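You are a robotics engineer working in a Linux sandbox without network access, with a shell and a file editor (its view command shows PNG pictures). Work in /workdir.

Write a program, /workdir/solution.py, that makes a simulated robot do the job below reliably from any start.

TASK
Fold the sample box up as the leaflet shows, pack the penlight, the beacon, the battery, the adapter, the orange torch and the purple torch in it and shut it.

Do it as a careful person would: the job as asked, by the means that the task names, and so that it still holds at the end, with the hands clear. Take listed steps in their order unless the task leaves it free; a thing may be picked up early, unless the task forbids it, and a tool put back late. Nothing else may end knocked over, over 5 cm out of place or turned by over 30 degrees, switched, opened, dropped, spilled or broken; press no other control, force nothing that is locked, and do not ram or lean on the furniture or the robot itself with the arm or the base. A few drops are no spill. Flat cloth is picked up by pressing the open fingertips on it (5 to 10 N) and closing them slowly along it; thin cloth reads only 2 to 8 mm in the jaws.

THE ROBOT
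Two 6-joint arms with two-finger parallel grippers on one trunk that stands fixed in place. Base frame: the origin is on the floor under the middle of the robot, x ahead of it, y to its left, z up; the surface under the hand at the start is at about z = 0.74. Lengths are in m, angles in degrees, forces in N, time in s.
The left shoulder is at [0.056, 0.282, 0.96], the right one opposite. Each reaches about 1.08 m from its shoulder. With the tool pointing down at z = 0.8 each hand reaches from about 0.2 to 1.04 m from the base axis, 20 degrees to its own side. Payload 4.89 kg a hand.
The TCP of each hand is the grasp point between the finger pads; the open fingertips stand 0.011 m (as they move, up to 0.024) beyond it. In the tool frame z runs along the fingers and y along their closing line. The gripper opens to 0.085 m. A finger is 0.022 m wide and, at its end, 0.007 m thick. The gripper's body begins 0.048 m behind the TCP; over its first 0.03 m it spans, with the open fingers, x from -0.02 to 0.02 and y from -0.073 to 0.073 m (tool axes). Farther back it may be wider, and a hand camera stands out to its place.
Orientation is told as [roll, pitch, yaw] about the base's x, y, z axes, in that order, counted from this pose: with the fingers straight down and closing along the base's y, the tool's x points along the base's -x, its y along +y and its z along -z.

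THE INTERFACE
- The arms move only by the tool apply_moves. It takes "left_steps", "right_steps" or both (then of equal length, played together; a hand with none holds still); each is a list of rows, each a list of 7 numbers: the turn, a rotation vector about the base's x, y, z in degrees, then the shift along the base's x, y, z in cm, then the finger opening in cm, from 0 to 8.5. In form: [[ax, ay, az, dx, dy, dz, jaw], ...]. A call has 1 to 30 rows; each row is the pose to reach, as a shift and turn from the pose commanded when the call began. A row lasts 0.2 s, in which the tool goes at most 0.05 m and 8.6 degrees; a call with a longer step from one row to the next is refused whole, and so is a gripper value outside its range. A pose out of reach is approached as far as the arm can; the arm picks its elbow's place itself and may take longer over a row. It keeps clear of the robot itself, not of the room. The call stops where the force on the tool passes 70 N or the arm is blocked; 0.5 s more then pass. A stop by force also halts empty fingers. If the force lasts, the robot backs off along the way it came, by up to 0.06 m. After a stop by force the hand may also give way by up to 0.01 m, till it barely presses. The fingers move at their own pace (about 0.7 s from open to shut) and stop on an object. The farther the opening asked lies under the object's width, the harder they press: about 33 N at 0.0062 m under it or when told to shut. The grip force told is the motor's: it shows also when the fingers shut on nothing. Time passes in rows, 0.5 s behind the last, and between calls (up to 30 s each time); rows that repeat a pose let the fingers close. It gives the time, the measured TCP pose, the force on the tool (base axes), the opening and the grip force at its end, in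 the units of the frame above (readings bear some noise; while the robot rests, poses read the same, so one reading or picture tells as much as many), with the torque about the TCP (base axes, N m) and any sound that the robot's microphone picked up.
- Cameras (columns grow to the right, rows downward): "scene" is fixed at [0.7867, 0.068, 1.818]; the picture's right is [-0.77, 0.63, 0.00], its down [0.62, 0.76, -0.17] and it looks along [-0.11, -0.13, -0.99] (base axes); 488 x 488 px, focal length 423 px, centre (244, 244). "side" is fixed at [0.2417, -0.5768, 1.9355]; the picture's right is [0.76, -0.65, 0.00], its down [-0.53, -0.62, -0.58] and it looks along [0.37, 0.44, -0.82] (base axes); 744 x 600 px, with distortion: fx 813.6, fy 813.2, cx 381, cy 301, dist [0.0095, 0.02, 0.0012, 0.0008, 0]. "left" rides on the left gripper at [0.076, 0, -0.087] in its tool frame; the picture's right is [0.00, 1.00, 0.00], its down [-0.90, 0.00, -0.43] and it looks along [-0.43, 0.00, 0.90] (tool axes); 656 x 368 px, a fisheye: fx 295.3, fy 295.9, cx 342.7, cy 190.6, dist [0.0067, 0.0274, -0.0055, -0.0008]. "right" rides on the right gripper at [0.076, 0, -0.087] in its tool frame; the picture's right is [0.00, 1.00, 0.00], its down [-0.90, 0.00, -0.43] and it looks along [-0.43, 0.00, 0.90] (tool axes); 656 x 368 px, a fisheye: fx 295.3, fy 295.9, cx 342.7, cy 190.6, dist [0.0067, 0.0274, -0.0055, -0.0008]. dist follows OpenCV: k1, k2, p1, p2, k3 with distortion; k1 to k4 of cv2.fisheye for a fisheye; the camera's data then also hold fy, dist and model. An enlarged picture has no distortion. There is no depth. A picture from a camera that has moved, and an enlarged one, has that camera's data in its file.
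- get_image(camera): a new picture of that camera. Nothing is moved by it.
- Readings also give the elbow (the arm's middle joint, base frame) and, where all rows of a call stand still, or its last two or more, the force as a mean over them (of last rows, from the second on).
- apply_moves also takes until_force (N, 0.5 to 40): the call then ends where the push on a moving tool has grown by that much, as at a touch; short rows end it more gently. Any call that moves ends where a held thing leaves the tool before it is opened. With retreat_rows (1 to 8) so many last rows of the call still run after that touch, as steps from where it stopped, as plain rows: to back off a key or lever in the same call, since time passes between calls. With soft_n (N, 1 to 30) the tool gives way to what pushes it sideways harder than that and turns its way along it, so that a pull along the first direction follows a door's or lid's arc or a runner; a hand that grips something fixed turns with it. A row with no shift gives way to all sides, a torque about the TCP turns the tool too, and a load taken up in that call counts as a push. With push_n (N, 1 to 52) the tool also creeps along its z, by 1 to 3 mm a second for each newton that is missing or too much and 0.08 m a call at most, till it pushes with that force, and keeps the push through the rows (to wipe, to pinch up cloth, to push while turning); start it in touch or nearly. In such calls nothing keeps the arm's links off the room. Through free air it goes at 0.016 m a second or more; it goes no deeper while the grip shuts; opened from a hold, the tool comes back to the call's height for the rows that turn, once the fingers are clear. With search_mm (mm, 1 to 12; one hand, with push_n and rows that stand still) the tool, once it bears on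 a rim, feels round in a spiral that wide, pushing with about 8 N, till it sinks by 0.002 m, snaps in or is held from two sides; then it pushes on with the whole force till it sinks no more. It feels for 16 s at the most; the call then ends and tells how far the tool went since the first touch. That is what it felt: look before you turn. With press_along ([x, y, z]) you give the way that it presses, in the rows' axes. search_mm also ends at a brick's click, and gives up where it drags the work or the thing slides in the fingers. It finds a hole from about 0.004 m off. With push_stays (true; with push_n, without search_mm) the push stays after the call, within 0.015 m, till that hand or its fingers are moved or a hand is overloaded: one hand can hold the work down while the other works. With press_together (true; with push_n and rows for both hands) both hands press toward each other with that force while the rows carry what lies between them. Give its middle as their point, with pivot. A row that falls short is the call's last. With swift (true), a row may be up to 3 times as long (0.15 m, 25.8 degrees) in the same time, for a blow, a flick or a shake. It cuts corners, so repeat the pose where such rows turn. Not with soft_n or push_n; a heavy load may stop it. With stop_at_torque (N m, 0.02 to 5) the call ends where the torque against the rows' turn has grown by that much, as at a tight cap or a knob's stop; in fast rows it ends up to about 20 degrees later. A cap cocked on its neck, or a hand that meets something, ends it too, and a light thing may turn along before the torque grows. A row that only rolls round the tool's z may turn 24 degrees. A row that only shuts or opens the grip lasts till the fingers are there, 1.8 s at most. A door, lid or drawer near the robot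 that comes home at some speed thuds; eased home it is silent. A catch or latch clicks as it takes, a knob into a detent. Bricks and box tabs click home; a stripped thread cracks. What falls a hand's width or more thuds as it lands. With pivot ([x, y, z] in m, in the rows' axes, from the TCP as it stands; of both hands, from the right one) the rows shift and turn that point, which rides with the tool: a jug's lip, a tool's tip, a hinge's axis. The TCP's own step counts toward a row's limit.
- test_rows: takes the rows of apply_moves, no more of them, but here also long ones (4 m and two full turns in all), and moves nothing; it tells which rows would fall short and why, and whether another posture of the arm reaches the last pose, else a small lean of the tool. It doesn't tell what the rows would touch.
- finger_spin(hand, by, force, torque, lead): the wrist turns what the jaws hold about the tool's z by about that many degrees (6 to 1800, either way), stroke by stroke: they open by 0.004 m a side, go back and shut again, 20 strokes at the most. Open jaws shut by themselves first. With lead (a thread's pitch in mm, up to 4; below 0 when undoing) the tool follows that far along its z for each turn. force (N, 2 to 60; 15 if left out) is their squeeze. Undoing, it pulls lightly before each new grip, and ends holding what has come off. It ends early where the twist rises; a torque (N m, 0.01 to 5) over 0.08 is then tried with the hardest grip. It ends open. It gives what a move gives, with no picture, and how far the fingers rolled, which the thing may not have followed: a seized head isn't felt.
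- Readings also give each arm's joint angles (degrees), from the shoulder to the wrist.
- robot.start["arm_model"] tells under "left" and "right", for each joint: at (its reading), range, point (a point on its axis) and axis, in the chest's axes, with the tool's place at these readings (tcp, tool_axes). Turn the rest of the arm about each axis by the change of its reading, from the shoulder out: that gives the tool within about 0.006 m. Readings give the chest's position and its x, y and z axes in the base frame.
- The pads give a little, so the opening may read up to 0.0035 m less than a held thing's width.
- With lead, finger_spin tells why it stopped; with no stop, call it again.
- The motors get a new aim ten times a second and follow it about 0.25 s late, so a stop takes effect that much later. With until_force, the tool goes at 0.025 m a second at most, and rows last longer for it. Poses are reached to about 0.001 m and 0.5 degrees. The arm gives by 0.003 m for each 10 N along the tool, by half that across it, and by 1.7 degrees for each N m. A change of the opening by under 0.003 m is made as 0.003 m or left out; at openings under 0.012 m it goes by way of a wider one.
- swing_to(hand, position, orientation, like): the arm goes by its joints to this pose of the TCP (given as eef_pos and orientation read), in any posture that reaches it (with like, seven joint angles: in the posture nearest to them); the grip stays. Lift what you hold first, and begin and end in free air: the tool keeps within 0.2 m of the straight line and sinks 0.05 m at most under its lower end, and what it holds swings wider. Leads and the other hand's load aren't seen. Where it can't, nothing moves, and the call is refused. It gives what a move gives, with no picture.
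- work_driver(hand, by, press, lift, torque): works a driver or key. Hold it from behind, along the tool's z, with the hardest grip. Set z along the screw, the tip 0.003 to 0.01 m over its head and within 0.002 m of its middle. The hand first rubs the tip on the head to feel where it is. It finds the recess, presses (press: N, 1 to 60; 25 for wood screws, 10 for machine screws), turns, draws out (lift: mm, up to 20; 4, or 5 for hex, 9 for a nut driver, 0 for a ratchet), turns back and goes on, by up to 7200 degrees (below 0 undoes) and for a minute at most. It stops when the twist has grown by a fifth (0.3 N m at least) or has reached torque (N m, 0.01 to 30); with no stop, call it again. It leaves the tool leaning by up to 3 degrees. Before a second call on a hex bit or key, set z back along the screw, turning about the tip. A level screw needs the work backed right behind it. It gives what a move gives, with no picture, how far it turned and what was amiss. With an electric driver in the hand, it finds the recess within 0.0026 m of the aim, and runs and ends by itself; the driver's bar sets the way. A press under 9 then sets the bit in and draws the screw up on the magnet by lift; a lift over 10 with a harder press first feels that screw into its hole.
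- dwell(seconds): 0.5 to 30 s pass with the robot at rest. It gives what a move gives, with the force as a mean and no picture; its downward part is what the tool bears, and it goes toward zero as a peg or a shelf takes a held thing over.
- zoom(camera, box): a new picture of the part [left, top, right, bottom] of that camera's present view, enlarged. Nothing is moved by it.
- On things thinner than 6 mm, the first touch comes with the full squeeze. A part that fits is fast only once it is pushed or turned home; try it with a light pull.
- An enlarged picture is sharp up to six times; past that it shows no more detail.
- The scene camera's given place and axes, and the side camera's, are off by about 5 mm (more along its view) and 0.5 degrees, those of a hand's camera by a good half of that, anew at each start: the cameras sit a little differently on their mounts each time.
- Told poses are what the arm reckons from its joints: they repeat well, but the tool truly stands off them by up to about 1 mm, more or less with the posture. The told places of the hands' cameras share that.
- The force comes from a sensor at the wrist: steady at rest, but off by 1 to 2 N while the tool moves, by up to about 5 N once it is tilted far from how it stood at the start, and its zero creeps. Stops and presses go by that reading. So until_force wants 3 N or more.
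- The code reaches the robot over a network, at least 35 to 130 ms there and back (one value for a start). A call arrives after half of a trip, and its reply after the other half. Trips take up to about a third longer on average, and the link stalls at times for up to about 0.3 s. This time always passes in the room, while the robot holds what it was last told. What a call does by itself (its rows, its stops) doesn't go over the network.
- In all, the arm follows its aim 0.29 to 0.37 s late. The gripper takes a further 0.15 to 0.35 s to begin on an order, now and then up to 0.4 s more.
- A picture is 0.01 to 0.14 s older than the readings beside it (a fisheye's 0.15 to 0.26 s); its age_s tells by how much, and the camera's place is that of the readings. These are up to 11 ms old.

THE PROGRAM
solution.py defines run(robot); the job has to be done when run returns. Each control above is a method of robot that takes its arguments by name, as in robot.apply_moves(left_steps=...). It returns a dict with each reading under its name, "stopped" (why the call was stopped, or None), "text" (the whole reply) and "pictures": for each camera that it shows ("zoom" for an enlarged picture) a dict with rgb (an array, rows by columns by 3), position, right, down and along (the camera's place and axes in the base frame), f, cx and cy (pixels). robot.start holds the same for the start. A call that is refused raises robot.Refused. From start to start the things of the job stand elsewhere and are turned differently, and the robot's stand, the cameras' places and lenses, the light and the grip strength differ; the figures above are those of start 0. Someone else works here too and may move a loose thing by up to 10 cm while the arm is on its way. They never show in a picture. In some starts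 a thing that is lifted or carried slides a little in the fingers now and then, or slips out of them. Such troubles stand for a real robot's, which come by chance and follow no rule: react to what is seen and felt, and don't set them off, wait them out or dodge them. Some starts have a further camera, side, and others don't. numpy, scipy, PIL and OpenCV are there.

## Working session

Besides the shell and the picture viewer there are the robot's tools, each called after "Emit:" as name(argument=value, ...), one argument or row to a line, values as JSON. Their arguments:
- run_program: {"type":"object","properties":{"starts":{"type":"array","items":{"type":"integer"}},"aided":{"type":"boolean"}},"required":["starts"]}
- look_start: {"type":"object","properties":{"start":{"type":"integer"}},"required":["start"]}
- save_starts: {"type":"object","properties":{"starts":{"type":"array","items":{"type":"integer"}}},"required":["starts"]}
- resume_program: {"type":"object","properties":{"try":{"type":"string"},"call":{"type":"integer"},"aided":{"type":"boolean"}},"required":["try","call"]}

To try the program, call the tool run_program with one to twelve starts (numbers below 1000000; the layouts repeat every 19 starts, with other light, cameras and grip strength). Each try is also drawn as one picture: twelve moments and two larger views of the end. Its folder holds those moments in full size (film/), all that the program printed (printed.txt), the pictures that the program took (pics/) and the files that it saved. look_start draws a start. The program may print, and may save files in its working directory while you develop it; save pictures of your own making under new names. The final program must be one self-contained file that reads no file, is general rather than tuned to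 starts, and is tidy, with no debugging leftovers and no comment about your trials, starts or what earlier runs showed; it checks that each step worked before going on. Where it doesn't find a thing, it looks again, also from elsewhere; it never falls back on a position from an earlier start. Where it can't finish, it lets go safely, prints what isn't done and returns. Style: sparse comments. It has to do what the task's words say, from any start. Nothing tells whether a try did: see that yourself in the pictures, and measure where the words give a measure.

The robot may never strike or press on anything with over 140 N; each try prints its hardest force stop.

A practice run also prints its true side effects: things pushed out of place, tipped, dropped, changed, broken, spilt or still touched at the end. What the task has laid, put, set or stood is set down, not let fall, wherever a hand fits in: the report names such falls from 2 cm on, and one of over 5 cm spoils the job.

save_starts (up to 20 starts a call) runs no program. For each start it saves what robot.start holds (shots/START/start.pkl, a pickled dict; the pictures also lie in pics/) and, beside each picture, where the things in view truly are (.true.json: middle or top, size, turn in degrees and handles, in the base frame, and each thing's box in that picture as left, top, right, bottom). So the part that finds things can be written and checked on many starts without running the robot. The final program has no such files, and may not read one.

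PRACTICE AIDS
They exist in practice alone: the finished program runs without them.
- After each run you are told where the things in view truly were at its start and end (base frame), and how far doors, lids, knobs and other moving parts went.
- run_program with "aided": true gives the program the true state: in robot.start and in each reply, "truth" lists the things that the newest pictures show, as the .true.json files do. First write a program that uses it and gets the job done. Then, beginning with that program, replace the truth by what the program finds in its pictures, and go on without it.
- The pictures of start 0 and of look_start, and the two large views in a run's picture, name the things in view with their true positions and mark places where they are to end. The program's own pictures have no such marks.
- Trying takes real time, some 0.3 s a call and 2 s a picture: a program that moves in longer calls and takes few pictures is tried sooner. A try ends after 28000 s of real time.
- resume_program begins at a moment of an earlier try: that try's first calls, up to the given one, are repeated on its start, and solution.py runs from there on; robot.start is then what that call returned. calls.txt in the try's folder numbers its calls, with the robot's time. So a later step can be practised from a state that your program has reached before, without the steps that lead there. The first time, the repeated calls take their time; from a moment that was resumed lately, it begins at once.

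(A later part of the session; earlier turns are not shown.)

```bash
cd /workdir; ls dev; wc -l dev/*.py
```

```text
a_geo.py
b.sh
b_vis.py
br.py
build.py
c_items.py
d_arm.py
e1.py
e10.py
e11.py
e12.py
e13.py
e14.py
e15.py
e2.py
e3.py
e4.py
e5.py
e6.py
e7.py
e8.py
e9.py
e_bench.py
ed.py
f_carry.py
f_pack.py
fl.sh
g_fold.py
h_run.py
lg.py
lib.py
m.py
mk.sh
one.py
prim.py
t1.py
t10.py
t11.py
t12.py
t13.py
t14.py
t15.py
t16.py
t2.py
t3.py
t4.py
t5.py
t6.py
t7.py
t8.py
t9.py
tr.py
x1.py
x2.py
x3.py
x4.py
x5.py
x6.py
z_dbg.py
   181 dev/a_geo.py
   164 dev/b_vis.py
    38 dev/br.py
    14 dev/build.py
    86 dev/c_items.py
   171 dev/d_arm.py
    21 dev/e1.py
    16 dev/e10.py
    19 dev/e11.py
    16 dev/e12.py
    17 dev/e13.py
    30 dev/e14.py
    34 dev/e15.py
    29 dev/e2.py
    19 dev/e3.py
    16 dev/e4.py
     3 dev/e5.py
    17 dev/e6.py
    15 dev/e7.py
    15 dev/e8.py
    10 dev/e9.py
   173 dev/e_bench.py
     4 dev/ed.py
   273 dev/f_carry.py
   111 dev/f_pack.py
   321 dev/g_fold.py
    64 dev/h_run.py
    28 dev/lg.py
    94 dev/lib.py
    15 dev/m.py
     4 dev/one.py
   227 dev/prim.py
    21 dev/t1.py
    19 dev/t10.py
    11 dev/t11.py
    12 dev/t12.py
    18 dev/t13.py
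    19 dev/t14.py
    10 dev/t15.py
    30 dev/t16.py
    19 dev/t2.py
    22 dev/t3.py
    18 dev/t4.py
    21 dev/t5.py
    14 dev/t6.py
     9 dev/t7.py
    16 dev/t8.py
    14 dev/t9.py
    25 dev/tr.py
    19 dev/x1.py
    29 dev/x2.py
    13 dev/x3.py
    29 dev/x4.py
     6 dev/x5.py
     7 dev/x6.py
   120 dev/z_dbg.py
  2766 total
```

```bash
cd /workdir/dev; cat f_pack.py
```

```text
FLOOR_CELL = 0.0015
FLOOR = np.moveaxis(np.mgrid[-56:57, -56:57, 2:3][..., 0], 0, -1) * FLOOR_CELL


def survey_box(bench, arm):
    """name -> the spots that an item covers in the box, and a map of what is taken of its floor."""
    bench.park(bench.other(arm))
    taken, seen, votes = np.ones(FLOOR.shape[:2], bool), set(), dict.fromkeys(KINDS, 0)
    for x, y in ((0.012, -0.03), (0.08, 0.02)):
        bench.hover(arm, (x, y, 0.16))
        view, = bench.locate(arm)
        floor = bench.box.world(FLOOR)
        taken &= view.sample(view.card, view.project(floor)) < 0.5
        pixels = view.project(floor + UP * 0.012)
        shown = view.sample(np.ones(view.size), pixels)
        for name, mask in item_masks(view.sample(view.colour, pixels)).items():
            votes[name] += 2 * mask - shown
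            if mask.sum() * FLOOR_CELL ** 2 > 0.3 * np.prod(KINDS[name].patch):
                seen.add(name)
    return {name: FLOOR[cv2.medianBlur(votes[name], 5) > 0.5, :2] for name in KINDS if name in seen}, taken


def footprint(name, x, y, yaw):
    """The floor cells that an item and the opened fingers round it need."""
    kind = KINDS[name]
    along, across = np.moveaxis(abs((FLOOR - (x, y, 0)) @ turn(UP, yaw)), -1, 0)[:2]
    if name == 'beacon':
        body = np.hypot(along, across) < kind.width / 2 + 0.002
    else:
        body = (along < kind.patch[0] / 2 + 0.002) & (across < kind.patch[1] / 2 + 0.002)
    prongs = (name == 'adapter') & (along < 0.038) & (across < 0.009)
    fingers = (abs(along - TORCH_HEAD * ('torch' in name)) < PAD) & (across < kind.width / 2 + 0.011)
    return (body | prongs | fingers).astype(np.float32)


def choose_slot(name, taken, later):
    """The item's own slot or, where something lies there, the nearest one that leaves room for the later items."""
    kind, options = KINDS[name], []
    claims = taken + 0.2 * sum(footprint(other, *KINDS[other].slot) for other in later)
    detour = np.linalg.norm(FLOOR[..., :2] - kind.slot[:2], axis=-1)
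    for yaw in (0, 90):
        along, across = np.moveaxis(abs(FLOOR @ turn(UP, yaw)), -1, 0)[:2]
        fits = (along < 0.076 - kind.patch[0] / 2 - 0.016 * (name == 'adapter')) & (across < 0.055 - kind.width / 2)
        fits |= (detour < 0.003) & (yaw == kind.slot[2])
        clash = cv2.filter2D(claims.astype(np.float32), -1, footprint(name, 0, 0, yaw), borderType=cv2.BORDER_CONSTANT)
        change = 2500 * np.minimum(detour, 0.02) + 200 * detour + 20 * (yaw != kind.slot[2])
        cost = np.where(fits, clash + change, np.inf)
        options.append((cost.min(), *FLOOR.reshape(-1, 3)[cost.argmin(), :2], yaw))
    return min(options)[1:]


def put_in_box(bench, name, slot, leeway):
    """Gives the arm that carried the item and whether it was set down. If it is still held, it is put back."""
    kind, (x, y, yaw) = KINDS[name], slot
    arm, grasp = pick_up(bench, name)
    offset = vec(*bench.items[name].centre, TABLE + kind.height / 2) - grasp.position
    ahead, _, below = offset @ grasp.rotation

    def goal():
        tool = bench.box.tool(-yaw * bench.way(arm))
        return Pose(bench.box.world((x, y, CARD + kind.height / 2 + below)) - tool[:, 0] * ahead, tool, 0)

    if carry(bench, arm, raised(goal(), 0.08)):
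        bench.locate(*bench.arms)
        if carry(bench, arm, raised(goal(), 0.03)) and set_down(arm, goal(), leeway):
            bench.items[name] = bench.items[name]._replace(centre=goal().position[:2])
            return arm, True
        put_back(bench, arm)
    return arm, False


def astray(spots, slot):
    """Whether an item lies well off its slot, or where a wing or the flap comes down."""
    return np.linalg.norm(spots.mean(0) - slot[:2]) > 0.016 or max(*abs(spots[:, 0]), *-spots[:, 1]) > 0.077


def drag_home(bench, arm, centre, slot):
    """Drag an item in the box to its slot, under the shut fingertips."""
    top = arm.reachable(bench.at((*np.clip(centre, -0.067, 0.067), 0.085), bench.box.tool()))
    bench.travel(arm, top)
    if arm.touch(raised(top, -0.073)):
        arm.drag(bench.box.axes @ (0.9 * slot[0] - centre[0], slot[1] - centre[1], 0))
    bench.let_go(arm)


def pack(bench):
    """Set the items into their slots one by one; what slips and falls into the box is dragged there."""
    arm, tries, drags = bench.front, Counter(), Counter()
    slots, settled = {name: kind.slot for name, kind in KINDS.items()}, dict.fromkeys(KINDS, True)
    while True:
        packed, taken = survey_box(bench, arm)
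        missing = [name for name in KINDS if name not in packed]
        strays = [name for name, spots in packed.items()
                  if len(spots) and drags[name] < 3 and (not settled[name] or astray(spots, slots[name]))]
        if strays:
            name = strays[0]
            drag_home(bench, arm, packed[name].mean(0), slots[name])
            drags[name] += 1
            settled[name] = True
        elif missing:
            name, *later = missing
            tries[name] += 1
            if tries[name] > 5:
                raise Failed(f'the {name} would not go into the box')
            slots[name] = choose_slot(name, taken, later)
            leeway = 0.012 if tries[name] < 3 else WALL - CARD - KINDS[name].height
            arm, settled[name] = put_in_box(bench, name, slots[name], leeway)
        else:
            return
```

```bash
cd /workdir/dev; cat f_carry.py; cat c_items.py
```

```text
Load = namedtuple('Load', 'name grasp')


def nearest_item(bench, name, pose):
    """The gap between the fingertips and the nearest other item, and that item."""
    fingers = hand_points(pose, 0)[:15, :2]
    return min([(cdist(fingers, spine(other, sighting)).min() - KINDS[other].patch[1] / 2, other)
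                for other, sighting in bench.items.items() if other != name], default=(1, None))


def grasp_pose(bench, name, sighting, box=None):
    """The arm that takes an item, and its open hand round it, as clear of the box and other items as may be."""
    kind, centre, axis = KINDS[name], sighting.centre, sighting.axis
    point = vec(*centre + axis * TORCH_HEAD * ('torch' in name), TABLE + 0.025)
    arm = max(bench.arms, key=lambda arm: arm.spare_reach(Pose(point, FINGERS_DOWN, 0)))
    own = np.degrees(np.arctan2(axis[1], axis[0]))
    yaws = np.arange(-90, 91, 15) if name == 'beacon' else [(own + 90 + 25 * arm.outward) % 180 - 90 - 25 * arm.outward]
    obstacles, poses = bench.obstacles(box), []
    for spare in (0.024, 0.012):
        for yaw in sorted(yaws, key=abs):
            pose = arm.reachable(Pose(point, turn(UP, yaw) @ FINGERS_DOWN, kind.width + spare))
            lowest = min(hand_points(pose._replace(jaw=jaw), 0)[:, 2].min() for jaw in (pose.jaw, kind.width))
            poses.append(raised(pose, TABLE + 0.0035 - lowest))
            if overlap(poses[-1], obstacles, 0.03) < 0 and nearest_item(bench, name, poses[-1])[0] > 0.008:
                return arm, poses[-1]
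    return arm, min(poses, key=lambda pose: max(overlap(pose, obstacles, 0.006), 0)
                    - min(nearest_item(bench, name, pose)[0], 0.008))


def under_lid(bench, sighting):
    x, y, _ = bench.box.local((*sighting.centre, TABLE))
    return bench.box.folds.get('back', 0) > 15 and abs(x) < 0.13 and LID_Y < y < 0.3


def find_item(bench, name):
    """Look until the item has been seen from close by. One that has tumbled shows another size."""
    from_behind = bench.back, bench.at((0.04, 0.42, 0.13), bench.box.tool(), 0.085)
    lookouts = [(arm, Pose(vec(x, y * arm.outward, TABLE + 0.3), FINGERS_DOWN, 0.085))
                for x in (0.56, 0.74) for y in (0.4, 0.1) for arm in bench.arms] + [from_behind]
    known, doubtful = bench.items.pop(name, None), []
    last = known.centre if known else bench.box.pose[:2]
    for _ in range(20):
        if known and under_lid(bench, known):
            arm, pose = from_behind
        elif known:
            arm, pose = grasp_pose(bench, name, known)
            pose = Pose(vec(*known.centre, TABLE + 0.15), pose.rotation, pose.jaw)
            pose = raised(pose, max(overlap(pose, bench.obstacles(), 0.025) + 0.015, 0))
        elif lookouts:
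            arm, pose = lookouts.pop(0)
        else:
            break
        bench.park(bench.other(arm), pose)
        bench.travel(arm, arm.reachable(pose))
        seen = sight_items(arm.look(), bench.box)
        bench.items.update({other: sighting for other in seen.keys() - {name} for sighting in seen[other]
                            if sighting.doubt < 0.003 and sighting.slant < 0.8})
        best = min((sighting for sighting in seen[name]
                    if all(np.linalg.norm(sighting.centre - other.centre) > 0.02 for other in doubtful)),
                   key=lambda sighting: sighting.doubt, default=None)
        if best and known and np.linalg.norm(best.centre - known.centre) < 0.025:
            if best.doubt < CLEAR_SIGHT:
                bench.items[name] = best
                return best
            doubtful.append(best)
            best = None
        known = best
    best = min(doubtful, key=lambda sighting: np.linalg.norm(sighting.centre - last), default=None)
    if best is None or np.linalg.norm(best.centre - last) > 0.35:
        raise Failed(f'the {name} is not to be seen')
    bench.items[name] = best
    return best


def holds(arm):
    """Whether the item that was picked up is still in the jaws."""
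    if arm.load and not 0.012 < arm.opening < KINDS[arm.load.name].width + 0.012:
        arm.load = None
    return arm.load is not None


def pick_up(bench, name, rearrange=True):
    """Gives the arm that holds the item and its pose at the grasp."""
    for _ in range(4):
        arm, pose = grasp_pose(bench, name, find_item(bench, name))
        if overlap(pose, bench.box.surface(), 0.008) > 0.003 and not in_box(bench, name):
            pull_clear(bench, name)
            continue
        gap, neighbour = nearest_item(bench, name, pose)
        if rearrange and gap < 0.002 and not in_box(bench, neighbour) and relocate(bench, neighbour):
            rearrange = False
            continue
        bench.park(bench.other(arm), pose)
        bench.travel(arm, arm.reachable(raised(pose, 0.03)))
        if not arm.touch(pose, 6) or arm.position[2] < pose.position[2] + 0.005:
            arm.set_jaw(0)
            arm.load = Load(name, arm.aim)
            if holds(arm):
                return arm, arm.aim
            arm.set_jaw(pose.jaw)
        arm.withdraw(arm.reachable(raised(arm.aim, 0.05)))
    raise Failed(f'the {name} could not be picked up')


def in_box(bench, name):
    return max(abs(bench.box.local((*bench.items[name].centre, TABLE)))) < SIDE_X


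def set_down(arm, pose, leeway):
    """Lower the held item till it bears and let it go; it is kept if it bears too high. True if it is down."""
    for force in (4, 10):
        if holds(arm) and arm.position[2] > pose.position[2] + 0.004:
            arm.touch(raised(pose, -0.001), force)
    down = holds(arm) and arm.position[2] < pose.position[2] + leeway
    if down:
        arm.set_jaw(arm.opening + 0.009)
        arm.load = None
    arm.withdraw(arm.reachable(raised(arm.aim, 0.06)), step=0.025)
    return down


def carried(grasp, start, end, degrees):
    """The hand's pose once it has taken an item's centre from start to end and turned it."""
    spin = turn(UP, degrees)
    return Pose((*end, 0) + spin @ (grasp.position - (*start, 0)), spin @ grasp.rotation, 0)


def carry(bench, arm, pose):
    """Bring the held item to this pose; True if it is still held there."""
    if holds(arm):
        bench.park(bench.other(arm), pose)
        bench.travel(arm, arm.reachable(pose), KINDS[arm.load.name].patch[0] / 2)
    return holds(arm)


def put_back(bench, arm):
    if holds(arm) and carry(bench, arm, raised(arm.load.grasp, 0.03)):
        set_down(arm, arm.load.grasp, leeway=np.inf)


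def relocate(bench, name, shift=np.zeros(2)):
    """Move an item to where it is out of the way; False if there is no such place."""
    if not free_place(bench, name, shift):
        return False
    arm, grasp = pick_up(bench, name, rearrange=False)
    place, degrees = free_place(bench, name, shift) or (bench.items[name], 0)
    goal = carried(grasp, bench.items[name].centre, place.centre, degrees)
    if carry(bench, arm, raised(goal, 0.03)) and set_down(arm, goal, 0.012):
        bench.items[name] = place
    put_back(bench, arm)
    return True


def pull_clear(bench, name):
    """Drag an item out from under the lid or away from a wall, under the shut fingertips of a leaning hand."""
    bench.review()
    sighting, (place, _) = bench.items[name], free_place(bench, name, np.zeros(2)) or (None, 0)
    if not place:
        raise Failed(f'there is no room to get at the {name}')
    x, y, _ = bench.box.local((*sighting.centre, TABLE))
    arm, lean = (bench.back, 58) if y > LID_Y else (bench.front, -25)
    if -WALL_Y < y < LID_Y:
        x = np.copysign(max(abs(x), 0.106), x)
    top = bench.at((x, y - 0.008 * bench.way(arm), KINDS[name].height + 0.016), bench.box.tool(lean_y=lean))
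    bench.travel(arm, backed_off(top, 0.2))
    blocked, unloaded = arm.touch(top, 8), arm.force[2]
    if not blocked and arm.touch(raised(top, -0.024)):
        arm.drag((*place.centre - sighting.centre, 0), max(1, unloaded + 4))
        bench.items[name] = place
    arm.withdraw(backed_off(arm.aim, 0.03), backed_off(top, 0.2), step=0.025)
    bench.review()


def in_reach(bench, box, margin):
    spots = ((bench.front, 0.152, -0.005, 0.06), (bench.front, 0.135, -0.12, 0.07), (bench.back, 0.135, 0.11, 0.07),
             (bench.back, 0.138, 0.215, 0.06), (bench.back, 0.01, -0.053, 0.09), (bench.back, 0.047, -0.016, 0.09))
    return all(arm.spare_reach(tip_pose(box.world(spot), box.tool())) > margin for arm, *spot in spots)


def plan_slide(bench):
    """The least shift that brings all work on the blank into reach and keeps its base on the table."""
    if in_reach(bench, bench.box, 0.006):
        return np.zeros(2)
    edge = MAP_CORNER[0] + MAP_CELL * np.argmax(bench.bare.sum(1) > 50)
    footing = [(-SIDE_X, -WALL_Y, 0), (-SIDE_X, WALL_Y, 0), (-0.03, 0.25, 0)]
    for shift in sorted(np.mgrid[-0.2:0.001:0.01, -0.2:0.201:0.01].reshape(2, -1).T, key=np.linalg.norm):
        box = bench.box.shifted(shift)
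        if box.world(footing)[:, 0].min() > edge + 0.005 and in_reach(bench, box, 0.016):
            return shift
    raise Failed('the blank lies out of reach')


def room_map(free):
    return cv2.distanceTransform(free.astype(np.uint8), cv2.DIST_L2, 5) * MAP_CELL


def room_to_work(box, shift):
    """A map of the distance from where the blank lies and will slide, and where fingers will stand beside it."""
    spots = [(-0.008, 0.008, -0.225, -0.19), (-0.008, 0.008, 0.35, 0.385)]
    spots += [(s * a, s * b, c, d) for s in (-1, 1) for a, b, c, d in ((0.13, 0.165, -0.07, 0.003),
                                                                       (0.12, 0.152, 0.207, 0.283))]
    shapes = [box.shifted(shift).world([(a, c, 0), (b, c, 0), (b, d, 0), (a, d, 0)]) for a, b, c, d in spots]
    for share in np.linspace(0, 1, 8):
        shapes += box.shifted(shift * share).polygons()
    return room_map(~cover(shapes))


def well_placed(bench, name, sighting, shift, room, margin):
    """Out of the way of the folding, and to be picked up with an upright hand once the lid is up."""
    if room[to_cells(spine(name, sighting))].min() < KINDS[name].patch[1] / 2 + margin:
        return False
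    box = bench.box.shifted(shift).with_folds(LID_UP)
    arm, pose = grasp_pose(bench, name, sighting, box)
    return (arm.spare_reach(pose._replace(rotation=FINGERS_DOWN)) > 2 * margin - 0.033
            and overlap(pose, bench.obstacles(box), margin + 0.01) < 0)


def free_place(bench, name, shift):
    """A place for the item on the bare table, near to where it lies and with room all round, and the turn to it."""
    bare, now, room = bench.bare.astype(np.uint8), bench.items[name], room_to_work(bench.box, shift)
    for other in sorted(bench.items, key=lambda other: other != name):
        line = np.c_[to_cells(spine(other, bench.items[other]))[::-1]]
        thickness = 13 if other == name else int(KINDS[other].width / MAP_CELL)
        cv2.polylines(bare, [line], False, int(other == name), thickness)
    space, (arm, grasp), options = room_map(bare), grasp_pose(bench, name, now), []
    for degrees in (0, -45, 45, -90, 90):
        axis = turn(UP, degrees)[:2, :2] @ now.axis
        for spot in np.argwhere(np.minimum(space, room)[::3, ::3] > 0.025) * 3 * MAP_CELL + MAP_CORNER:
            place = now._replace(centre=spot, axis=axis)
            clearance = space[to_cells(spine(name, place))].min() - KINDS[name].patch[1] / 2
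            if clearance > 0.022:
                cost = np.linalg.norm(spot - now.centre) + abs(degrees) / 900 - 8 * min(clearance, 0.04)
                options.append((cost, degrees, place))
    options.sort(key=lambda option: option[0])
    for margin in (0.018, 0.011):
        for _, degrees, place in options:
            goal = carried(grasp, now.centre, place.centre, degrees)
            if (arm.spare_reach(goal) > 0.02 and abs(attitude(goal)[2]) < 2.2
                    and well_placed(bench, name, place, shift, room, margin)):
                return place, degrees
    return None


def slide_blank(bench, shift):
    """Drag the blank under two fingertips that stand abreast."""
    arm, heading = bench.front, np.degrees(np.arctan2(shift[1], shift[0]))
    tool = turn(UP, (heading + 90) % 180 - 90) @ FINGERS_DOWN
    bench.park(bench.back)
    bench.travel(arm, arm.reachable(bench.at((0, 0.06, 0.018), tool, 0.05)))
    arm.touch(raised(arm.aim, -0.022))
    arm.drag((*shift * 1.1, 0), 15)
    bench.let_go(arm)
    bench.box = bench.box.shifted(shift)


def make_room(bench):
    """Slide the blank into reach, and move the items that would be in the way or out of reach."""
    for name in KINDS:
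        if name not in bench.items:
            find_item(bench, name)
    for _ in range(12):
        shift = plan_slide(bench)
        room = room_to_work(bench.box, shift)
        awkward = [name for name, sighting in bench.items.items()
                   if not well_placed(bench, name, sighting, shift, room, 0.008)]
        if not any(relocate(bench, name, shift) for name in awkward):
            if not shift.any():
                return
            slide_blank(bench, shift)
        bench.review()
    raise Failed('there is no room to fold the blank')


# patch: length and width of the coloured part; width: in the jaws; slot: x, y and tool yaw in the box
Kind = namedtuple('Kind', 'patch height width slot')
KINDS = {
    'penlight': Kind((0.115, 0.019), 0.018, 0.019, (0.0, 0.064, 0)),
    'beacon': Kind((0.042, 0.042), 0.026, 0.044, (0.010, -0.053, 90)),
    'battery': Kind((0.046, 0.026), 0.017, 0.026, (0.047, -0.016, 0)),
    'adapter': Kind((0.044, 0.034), 0.022, 0.034, (-0.034, -0.020, 0)),
    'orange torch': Kind((0.063, 0.032), 0.026, 0.025, (-0.037, 0.025, 0)),
    'purple torch': Kind((0.063, 0.032), 0.026, 0.025, (0.037, 0.025, 0)),
}
TORCH_HEAD, CLEAR_SIGHT = 0.02, 0.005
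# axis points to the narrower end; doubt is how far the patch's size is off, slant allowed for
Sighting = namedtuple('Sighting', 'centre axis slant doubt')


def disc(cells):
    return cv2.getStructuringElement(cv2.MORPH_ELLIPSE, (2 * cells + 1, 2 * cells + 1))


def item_masks(colour):
    warm, green, light = cv2.split(colour)
    masks = {
        'penlight': (warm < -0.45) & (abs(green) < 0.14) & (light < 0.15),
        'beacon': (warm > 0.6) & (green < -0.22),
        'orange torch': (warm > 0.95) & (green > -0.12) & (green < 0.2),
        'purple torch': (abs(warm + 0.1) < 0.3) & (green < -0.19),
        'battery': (abs(warm) < 0.35) & (green > 0.15),
        'adapter': (abs(warm - WHITE[0]) < 0.09) & (abs(green) < 0.07) & (light > 0.1),
    }
    masks = {name: (mask & (light > -1.5)).astype(np.uint8) for name, mask in masks.items()}
    white = cv2.morphologyEx(masks['adapter'], cv2.MORPH_OPEN, disc(1))
    levers = cv2.dilate(masks['orange torch'] | masks['purple torch'], disc(5))
    label = cv2.morphologyEx(masks['battery'] & (1 - levers), cv2.MORPH_CLOSE, disc(4))
    label = cv2.morphologyEx(label, cv2.MORPH_OPEN, disc(3))
    _, parts = cv2.connectedComponents(white)
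    cap = np.isin(parts, parts[cv2.dilate(label, disc(2)) & white > 0]) & cv2.dilate(label, disc(9))
    masks['battery'], masks['adapter'] = label | cap, white & (1 - cap)
    return masks


def measure_patch(kind, cells, eye, height):
    """A patch of colour, given as places on a level plane at that height, taken for an item."""
    drop = eye[2] - TABLE - height
    cells = cells + (eye[:2] - cells) * (kind.height / 2 - height) / drop
    centre, size, angle = cv2.minAreaRect(cells.astype(np.float32) * 1000)
    centre, size = np.divide(centre, 1000), np.divide(size, 1000) + 0.001
    axis = vec(*cos_sin(angle + 90 * (size[1] > size[0])))
    if (cells.mean(0) - centre) @ axis > 0:
        axis = -axis
    slant = np.linalg.norm(centre - eye[:2]) / drop
    excess = np.sort(size)[::-1] - kind.patch
    doubt = max(-excess.min(), excess.max() - kind.height * slant, 0)
    measure_patch.sizes[slant] = np.sort(size)[::-1] #DBG
    return Sighting(centre, axis, slant, doubt)
measure_patch.sizes = {} #DBG


def sight_items(view, box):
    """name -> the patches that have the item's colour and about its size, and lie on the table or the box."""
    cell, height = 0.0015, 0.013
    reach = min(0.5, 1.3 * (view.position[2] - TABLE))
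    corner, shape = view.position[:2] - reach, (int(2 * reach / cell),) * 2
    colour = view.plan(view.colour + (0, 0, 9), corner, shape, cell, height) - np.float32((0, 0, 9))
    ground = view.plan(view.table | view.card & (view.silhouette(box) > 0), corner, shape, cell, height)
    unseen = cv2.dilate((colour[..., 2] < -8).astype(np.uint8), disc(2))
    found = {name: [] for name in KINDS}
    for name, mask in item_masks(colour).items():
        mask = cv2.morphologyEx(cv2.morphologyEx(mask, cv2.MORPH_CLOSE, disc(3)), cv2.MORPH_OPEN, disc(2))
        for contour in cv2.findContours(mask, cv2.RETR_EXTERNAL, cv2.CHAIN_APPROX_NONE)[0]:
            if len(contour) < 30:
                continue
            patch = cv2.fillPoly(np.zeros_like(mask), [contour], 1)
            sighting = measure_patch(KINDS[name], np.argwhere(patch) * cell + corner, view.position, height)
            if sighting.doubt < 0.014 and sighting.slant < 1.2 and not (unseen & patch).any():
                rim = cv2.dilate(patch, disc(9)) > cv2.dilate(patch, disc(5))
                if ground[rim].mean() > 0.55:
                    found[name].append(sighting)
    return found


def spine(name, sighting):
    """Points along the item's middle line; the item lies within half its width of them."""
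    length = KINDS[name].patch[0] + 0.03 * (name == 'adapter') - KINDS[name].patch[1]
    return sighting.centre + np.linspace(-0.5, 0.5, 9)[:, None] * length * sighting.axis
```

```bash
cd /workdir/dev; cat a_geo.py d_arm.py
```

```text
"""Fold the sample box as its leaflet shows, pack the six samples and shut it."""
from collections import Counter, namedtuple

import cv2
import numpy as np
from scipy.ndimage import maximum_filter1d
from scipy.sparse.csgraph import shortest_path
from scipy.spatial.distance import cdist
from scipy.spatial.transform import Rotation

HANDS = ('left', 'right')
TABLE = 0.74
CARD = 0.003
UP = np.array([0.0, 0.0, 1.0])
FINGERS_DOWN = np.diag([-1.0, 1.0, -1.0])

# Box frame: origin under the middle of the base, y towards the lid, x away from the robot.
SIDE_X, EAR_Y, WALL_Y, WALL = 0.0865, 0.088, 0.0916, 0.049
LID_Y, LID, WING_X, FLAP = 0.1405, 0.173, 0.082, 0.040
FLAP_Y, FRONT_EDGE, RIM = LID_Y + LID, -0.1925, 0.052


class Failed(Exception):
    pass


def vec(*values):
    return np.array(values, float)


def cos_sin(degrees):
    return np.cos(np.radians(degrees)), np.sin(np.radians(degrees))


def turn(axis, degrees):
    return Rotation.from_rotvec(vec(*axis) * np.radians(degrees)).as_matrix()


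def make_panels():
    """name -> (parent, a point of its crease, the way out from the crease, outline), lying flat."""
    def both(*half):
        return list(half) + [(-x, y) for x, y in half[::-1]]

    panels = {
        'base': (None, None, None, both((SIDE_X, -WALL_Y), (SIDE_X, WALL_Y))),
        'front': ('base', (0, -WALL_Y), (0, -1), both((0.087, -WALL_Y), (0.087, -0.1406))),
        'top': ('front', (0, -0.1406), (0, -1), both((0.083, -0.1406), (0.083, -0.1475))),
        'inner': ('top', (0, -0.1475), (0, -1), both(
            (0.083, -0.1475), (0.080, FRONT_EDGE), (0.065, FRONT_EDGE), (0.064, -0.196),
            (0.030, -0.196), (0.029, FRONT_EDGE))),
        'back': ('base', (0, WALL_Y), (0, 1), both((0.0855, WALL_Y), (0.0855, LID_Y))),
        'lid': ('back', (0, LID_Y), (0, 1), both((WING_X, LID_Y), (WING_X, FLAP_Y))),
        'flap': ('lid', (0, FLAP_Y), (0, 1), both((0.076, FLAP_Y), (0.065, FLAP_Y + FLAP))),
    }
    for s, where in ((-1, 'near '), (1, 'far ')):
        def mirrored(*outline):
            return [(s * x, y) for x, y in outline]

        edge = SIDE_X + WALL
        panels[where + 'side'] = ('base', (s * SIDE_X, 0), (s, 0), mirrored(
            (SIDE_X, -EAR_Y), (edge, -EAR_Y), (edge, EAR_Y), (SIDE_X, EAR_Y)))
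        for way, name, end in ((-1, 'front ear', 0.1465), (1, 'back ear', 0.143)):
            panels[where + name] = (where + 'side', (0, way * EAR_Y), (0, way), mirrored(
                (0.0885, way * EAR_Y), (0.134, way * EAR_Y), (0.134, way * (end - 0.02)),
                (0.124, way * end), (0.0885, way * end)))
        panels[where + 'wing'] = ('lid', (s * WING_X, 0), (s, 0), mirrored(
            (WING_X, 0.1465), (0.0907, 0.148), (0.099, 0.1535), (0.107, 0.1625), (0.114, 0.1745),
            (0.122, 0.1925), (0.122, 0.292), (WING_X, 0.306)))
    return panels


PANELS = make_panels()


def placements(folds):
    """name -> (rotation, shift) that take a panel from its flat place to its folded one."""
    placed = {}
    for name, (parent, crease, out, _) in PANELS.items():
        if parent is None:
            placed[name] = np.eye(3), np.zeros(3)
            continue
        pivot, bend = vec(*crease, CARD / 2), turn((out[1], -out[0], 0), folds.get(name, 0))
        rotation, shift = placed[parent]
        placed[name] = rotation @ bend, shift + rotation @ (pivot - bend @ pivot)
    return placed


def outline_samples():
    """Points round both faces of each panel, with the outline's direction at each."""
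    names, points, tangents, faces = [], [], [], []
    for name, (*_, outline) in PANELS.items():
        for z in (0, CARD):
            corners = np.array([(x, y, z) for x, y in outline])
            first = len(points)
            for a, b in zip(corners, np.roll(corners, -1, 0)):
                count = int(np.linalg.norm(b - a) / 0.004) + 1
                points += [a + (b - a) * k / count for k in range(count)]
                tangents += [(b - a) / np.linalg.norm(b - a)] * count
            names += [name] * (len(points) - first)
            faces.append(slice(first, len(points)))
    return np.array(names), np.array(points), np.array(tangents), faces


OWNER, OUTLINE, TANGENT, FACES = outline_samples()
MEMBERS = {name: np.flatnonzero(OWNER == name) for name in PANELS}


class Frame:
    """Axes on the table; x points away from the robot, whichever way y does."""

    def __init__(self, x, y, yaw):
        c, s = cos_sin(yaw)
        self.pose, self.origin, self.handed = vec(x, y, yaw), vec(x, y, TABLE), 1 if c > 0 else -1
        self.axes = np.array([(c * self.handed, s * self.handed, 0), (-s, c, 0), UP]).T

    def world(self, point):
        return self.origin + np.asarray(point, float) @ self.axes.T

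    def local(self, point):
        return (np.asarray(point, float) - self.origin) @ self.axes


class Box(Frame):
    """Where the box lies and how far each crease is folded."""

    def __init__(self, x, y, yaw, folds):
        super().__init__(x, y, yaw)
        self.folds = dict(folds)

    def tool(self, yaw=0, lean_y=0):
        """Fingers down, closing along y at yaw 0, the gripper's body leaning towards +y."""
        rotation = turn((1, 0, 0), -lean_y) @ turn(UP, yaw)
        return self.axes @ rotation @ FINGERS_DOWN @ np.diag([1, self.handed, 1])

    def folded(self, flat=OUTLINE):
        points = np.empty_like(flat)
        for name, (rotation, shift) in placements(self.folds).items():
            points[MEMBERS[name]] = flat[MEMBERS[name]] @ rotation.T + shift
        return self.world(points)

    def polygons(self):
        points = self.folded()
        return [points[face] for face in FACES]

    def surface(self):
        """Points spread over all panels."""
        points = self.folded()
        rings = [points[index].mean(0) * (1 - scale) + points[index] * scale
                 for index in MEMBERS.values() for scale in (1, 0.6, 0.2)]
        return np.vstack(rings)[::5]

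    def with_folds(self, changes):
        return Box(*self.pose, {**self.folds, **changes})

    def shifted(self, by):
        return Box(*(self.pose + (*by, 0)), self.folds)


class Leaflet(Frame):
    """The leaflet leans back from its foot, whose middle is the origin."""
    HALF, SLOPE, HEIGHT = 0.21, 2.0, 0.27

    def surface(self):
        z, y = np.meshgrid(np.linspace(0, self.HEIGHT, 10), np.linspace(-self.HALF, self.HALF, 22))
        return self.world(np.c_[z.ravel() / self.SLOPE, y.ravel(), z.ravel()])


MAP_CORNER, MAP_SHAPE, MAP_CELL = vec(0.3, -0.8), (225, 375), 0.004


def to_cells(points):
    """Cells of the table's map, as an index."""
    cells = np.round((np.asarray(points)[..., :2] - MAP_CORNER) / MAP_CELL).astype(np.int32)
    return tuple(np.clip(cells, 0, np.subtract(MAP_SHAPE, 1)).T)


def cover(polygons):
    covered = np.zeros(MAP_SHAPE, np.uint8)
    for polygon in polygons:
        cv2.fillPoly(covered, [np.c_[to_cells(polygon)[::-1]]], 1)
    return covered > 0


Pose = namedtuple('Pose', 'position rotation jaw')
PAD = 0.011


def finger_reach(jaw):
    """How far the fingertips stand beyond the TCP."""
    return 0.0102 + 0.013 * np.sqrt(max(0, 1 - (jaw / 0.085) ** 2))


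def tip_pose(point, rotation, jaw=0):
    return Pose(point - rotation[:, 2] * finger_reach(jaw), rotation, jaw)


def raised(pose, by):
    return pose._replace(position=pose.position + UP * by)


def backed_off(pose, by):
    return pose._replace(position=pose.position - pose.rotation[:, 2] * by)


def attitude(pose):
    return Rotation.from_matrix(pose.rotation @ FINGERS_DOWN).as_rotvec()


def turn_between(a, b):
    return np.degrees(np.linalg.norm(attitude(b) - attitude(a)))


def blend(a, b, share):
    """Turns go by way of the fingers-down pose, which keeps the wrist off its limits."""
    rotation = Rotation.from_rotvec(attitude(a) * (1 - share) + attitude(b) * share).as_matrix()
    return Pose(a.position * (1 - share) + b.position * share, rotation @ FINGERS_DOWN, b.jaw)


def hand_points(pose, load):
    """Points on the underside of the fingers, what they hold, the knuckles, the body and the camera."""
    half, reach = pose.jaw / 2, finger_reach(pose.jaw)
    levels = ((0, max(PAD, load), half + 0.007, reach), (0, 0.018, half + 0.028, -0.02),
              (0, 0.04, 0.055, -0.06), (0.076, 0.02, 0.02, -0.07))
    points = [(x + a * dx, b * dy, z) for x, dx, dy, z in levels
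              for a in (-1, -0.5, 0, 0.5, 1) for b in (-1, 0, 1)]
    return pose.position + np.array(points) @ pose.rotation.T


def overlap(pose, obstacles, margin, load=0):
    """How far the hand has to rise to be above the obstacle points that come within margin of it."""
    hand = hand_points(pose, load)
    near = cdist(hand[:, :2], obstacles[:, :2]) < margin
    return np.where(near, obstacles[:, 2] - hand[:, 2:], -1).max()


class Arm:
    def __init__(self, robot, side):
        self.robot, self.side, self.camera = robot, side, Camera()
        self.clicks, self.load, self.pin_force = 0, None, 0
        self.outward = 1 if side == 'left' else -1
        self.shoulder = vec(0.06, 0.42 * self.outward, 0.96)
        self.read(robot.start)
        self.aim = Pose(self.position, self.rotation, min(self.opening, 0.085))

    def read(self, reply):
        self.position, self.force = vec(*reply[self.side + '_eef_pos']), vec(*reply[self.side + '_contact_force'])
        self.rotation = Rotation.from_euler('xyz', reply[self.side + '_orientation'], True).as_matrix() @ FINGERS_DOWN
        self.opening = reply[self.side + '_opening']
        self.tip = self.position + self.rotation[:, 2] * finger_reach(self.opening)
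        self.clicks += reply.get('text', '').partition('heard')[2].partition('\n')[0].count('click')

    def spare_reach(self, pose):
        along = pose.rotation[:, 2]
        wrist = pose.position - 0.242 * along - self.shoulder
        bearing = np.arctan2(wrist[1], wrist[0]) + self.outward * np.arcsin(0.133 / np.hypot(*wrist[:2]))
        ahead = vec(np.cos(bearing), np.sin(bearing), 0)
        link = np.cross(np.cross(ahead, UP), along)
        wrist -= 0.1 * link / np.linalg.norm(link) * np.sign(link @ ahead)
        return 0.817 - np.hypot(wrist @ ahead, wrist[2])

    def reachable(self, pose):
        """The pose, leant towards the shoulder if it is out of reach otherwise."""
        axis = np.cross(pose.position - self.shoulder, UP)
        for degrees in range(0, 31, 2):
            leant = pose._replace(rotation=turn(axis / np.linalg.norm(axis), degrees) @ pose.rotation)
            if self.spare_reach(leant) > 0.005:
                break
        return leant

    def sync(self, loaded=False):
        """Take the measured pose for the commanded one, less what the arm gives under its load."""
        along = self.rotation[:, 2]
        give = 0.00015 * (self.force + along * (self.force @ along)) * loaded
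        self.aim = Pose(self.position - give, self.rotation, self.aim.jaw)

    def steps(self, rows):
        return {self.side + '_steps': [
            [*Rotation.from_matrix(row.rotation @ self.aim.rotation.T).as_rotvec(degrees=True).tolist(),
             *((row.position - self.aim.position) * 100).tolist(), float(row.jaw * 100)] for row in rows]}

    def send(self, rows, **how):
        return self.arrive(rows, self.robot.apply_moves(**self.steps(rows), **how), how)

    def arrive(self, rows, reply, how=()):
        """Take in the reply to these rows; gives why they were cut short, if they were."""
        self.read(reply)
        self.aim, stopped = rows[-1], reply['stopped']
        if not stopped and 'push_n' not in how and np.linalg.norm(self.position - self.aim.position) > 0.015:
            stopped = 'it fell short'
        if stopped or 'push_n' in how:
            self.sync(loaded=not stopped)
        return stopped

    def move(self, *poses, step=0.045, rest=0, **how):
        """Go through the poses; True if a touch that was asked for ended it."""
        rows = []
        for a, b in zip((self.aim, *poses), poses):
            count = int(max(np.linalg.norm(b.position - a.position) / step, turn_between(a, b) / 8.4)) + 1
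            rows += [blend(a, b, (k + 1) / count) for k in range(count)]
        rows += rows[-1:] * rest
        for first in range(0, len(rows), 30):
            batch = rows[first:first + 30]
            stopped = self.send(batch, **how)
            if not stopped:
                continue
            if 'held thing' in stopped:
                reached = np.argmin([np.linalg.norm(row.position - self.position) for row in batch])
                return self.move(*rows[first + reached:], step=step, **how)
            if 'until_force' in how and 'as was asked' in stopped:
                return True
            raise Failed(f'the {self.side} arm stopped: {stopped}')
        return False

    def touch(self, pose, force=4, step=0.004):
        return self.move(pose, step=step, until_force=force)

    def press(self, force, way, *poses, **how):
        self.move(*poses or [self.aim], rest=0 if poses else 4, push_n=force, press_along=way.tolist(), **how)

    def pin(self, force=None, pull=0):
        """Stay pressing down, and pull sideways with no more than is asked."""
        self.wait(0.5)
        self.pin_force = force or self.pin_force
        eased = self.aim._replace(position=self.aim.position + (self.force + pull) * (0.0006, 0.0004, 0))
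        self.press(self.pin_force, -UP, eased, eased, eased, push_stays=True)

    def drag(self, shift, force=4):
        """Draw what the fingertips stand on along with them."""
        self.press(force, -UP)
        self.press(force, -UP, self.aim._replace(position=self.aim.position + shift), step=0.005)

    def withdraw(self, *poses, step=0.015):
        """Move out of a loaded touch into free air."""
        self.move(*poses, step=step, rest=1)
        self.sync()

    def set_jaw(self, jaw):
        self.move(self.aim._replace(jaw=min(jaw, 0.085)), rest=1)

    def wait(self, seconds):
        self.read(self.robot.dwell(seconds=seconds))

    def look(self):
        self.wait(0.5)
        return View(self.robot.get_image(camera=self.side)['pictures'][self.side], self.camera)


def move_together(one, its_rows, other, other_rows):
    reply = one.robot.apply_moves(**one.steps(its_rows), **other.steps(other_rows))
    stops = one.arrive(its_rows, reply), other.arrive(other_rows, reply)
    if any(stops):
        raise Failed(f'the arms stopped: {stops[0] or stops[1]}')
```

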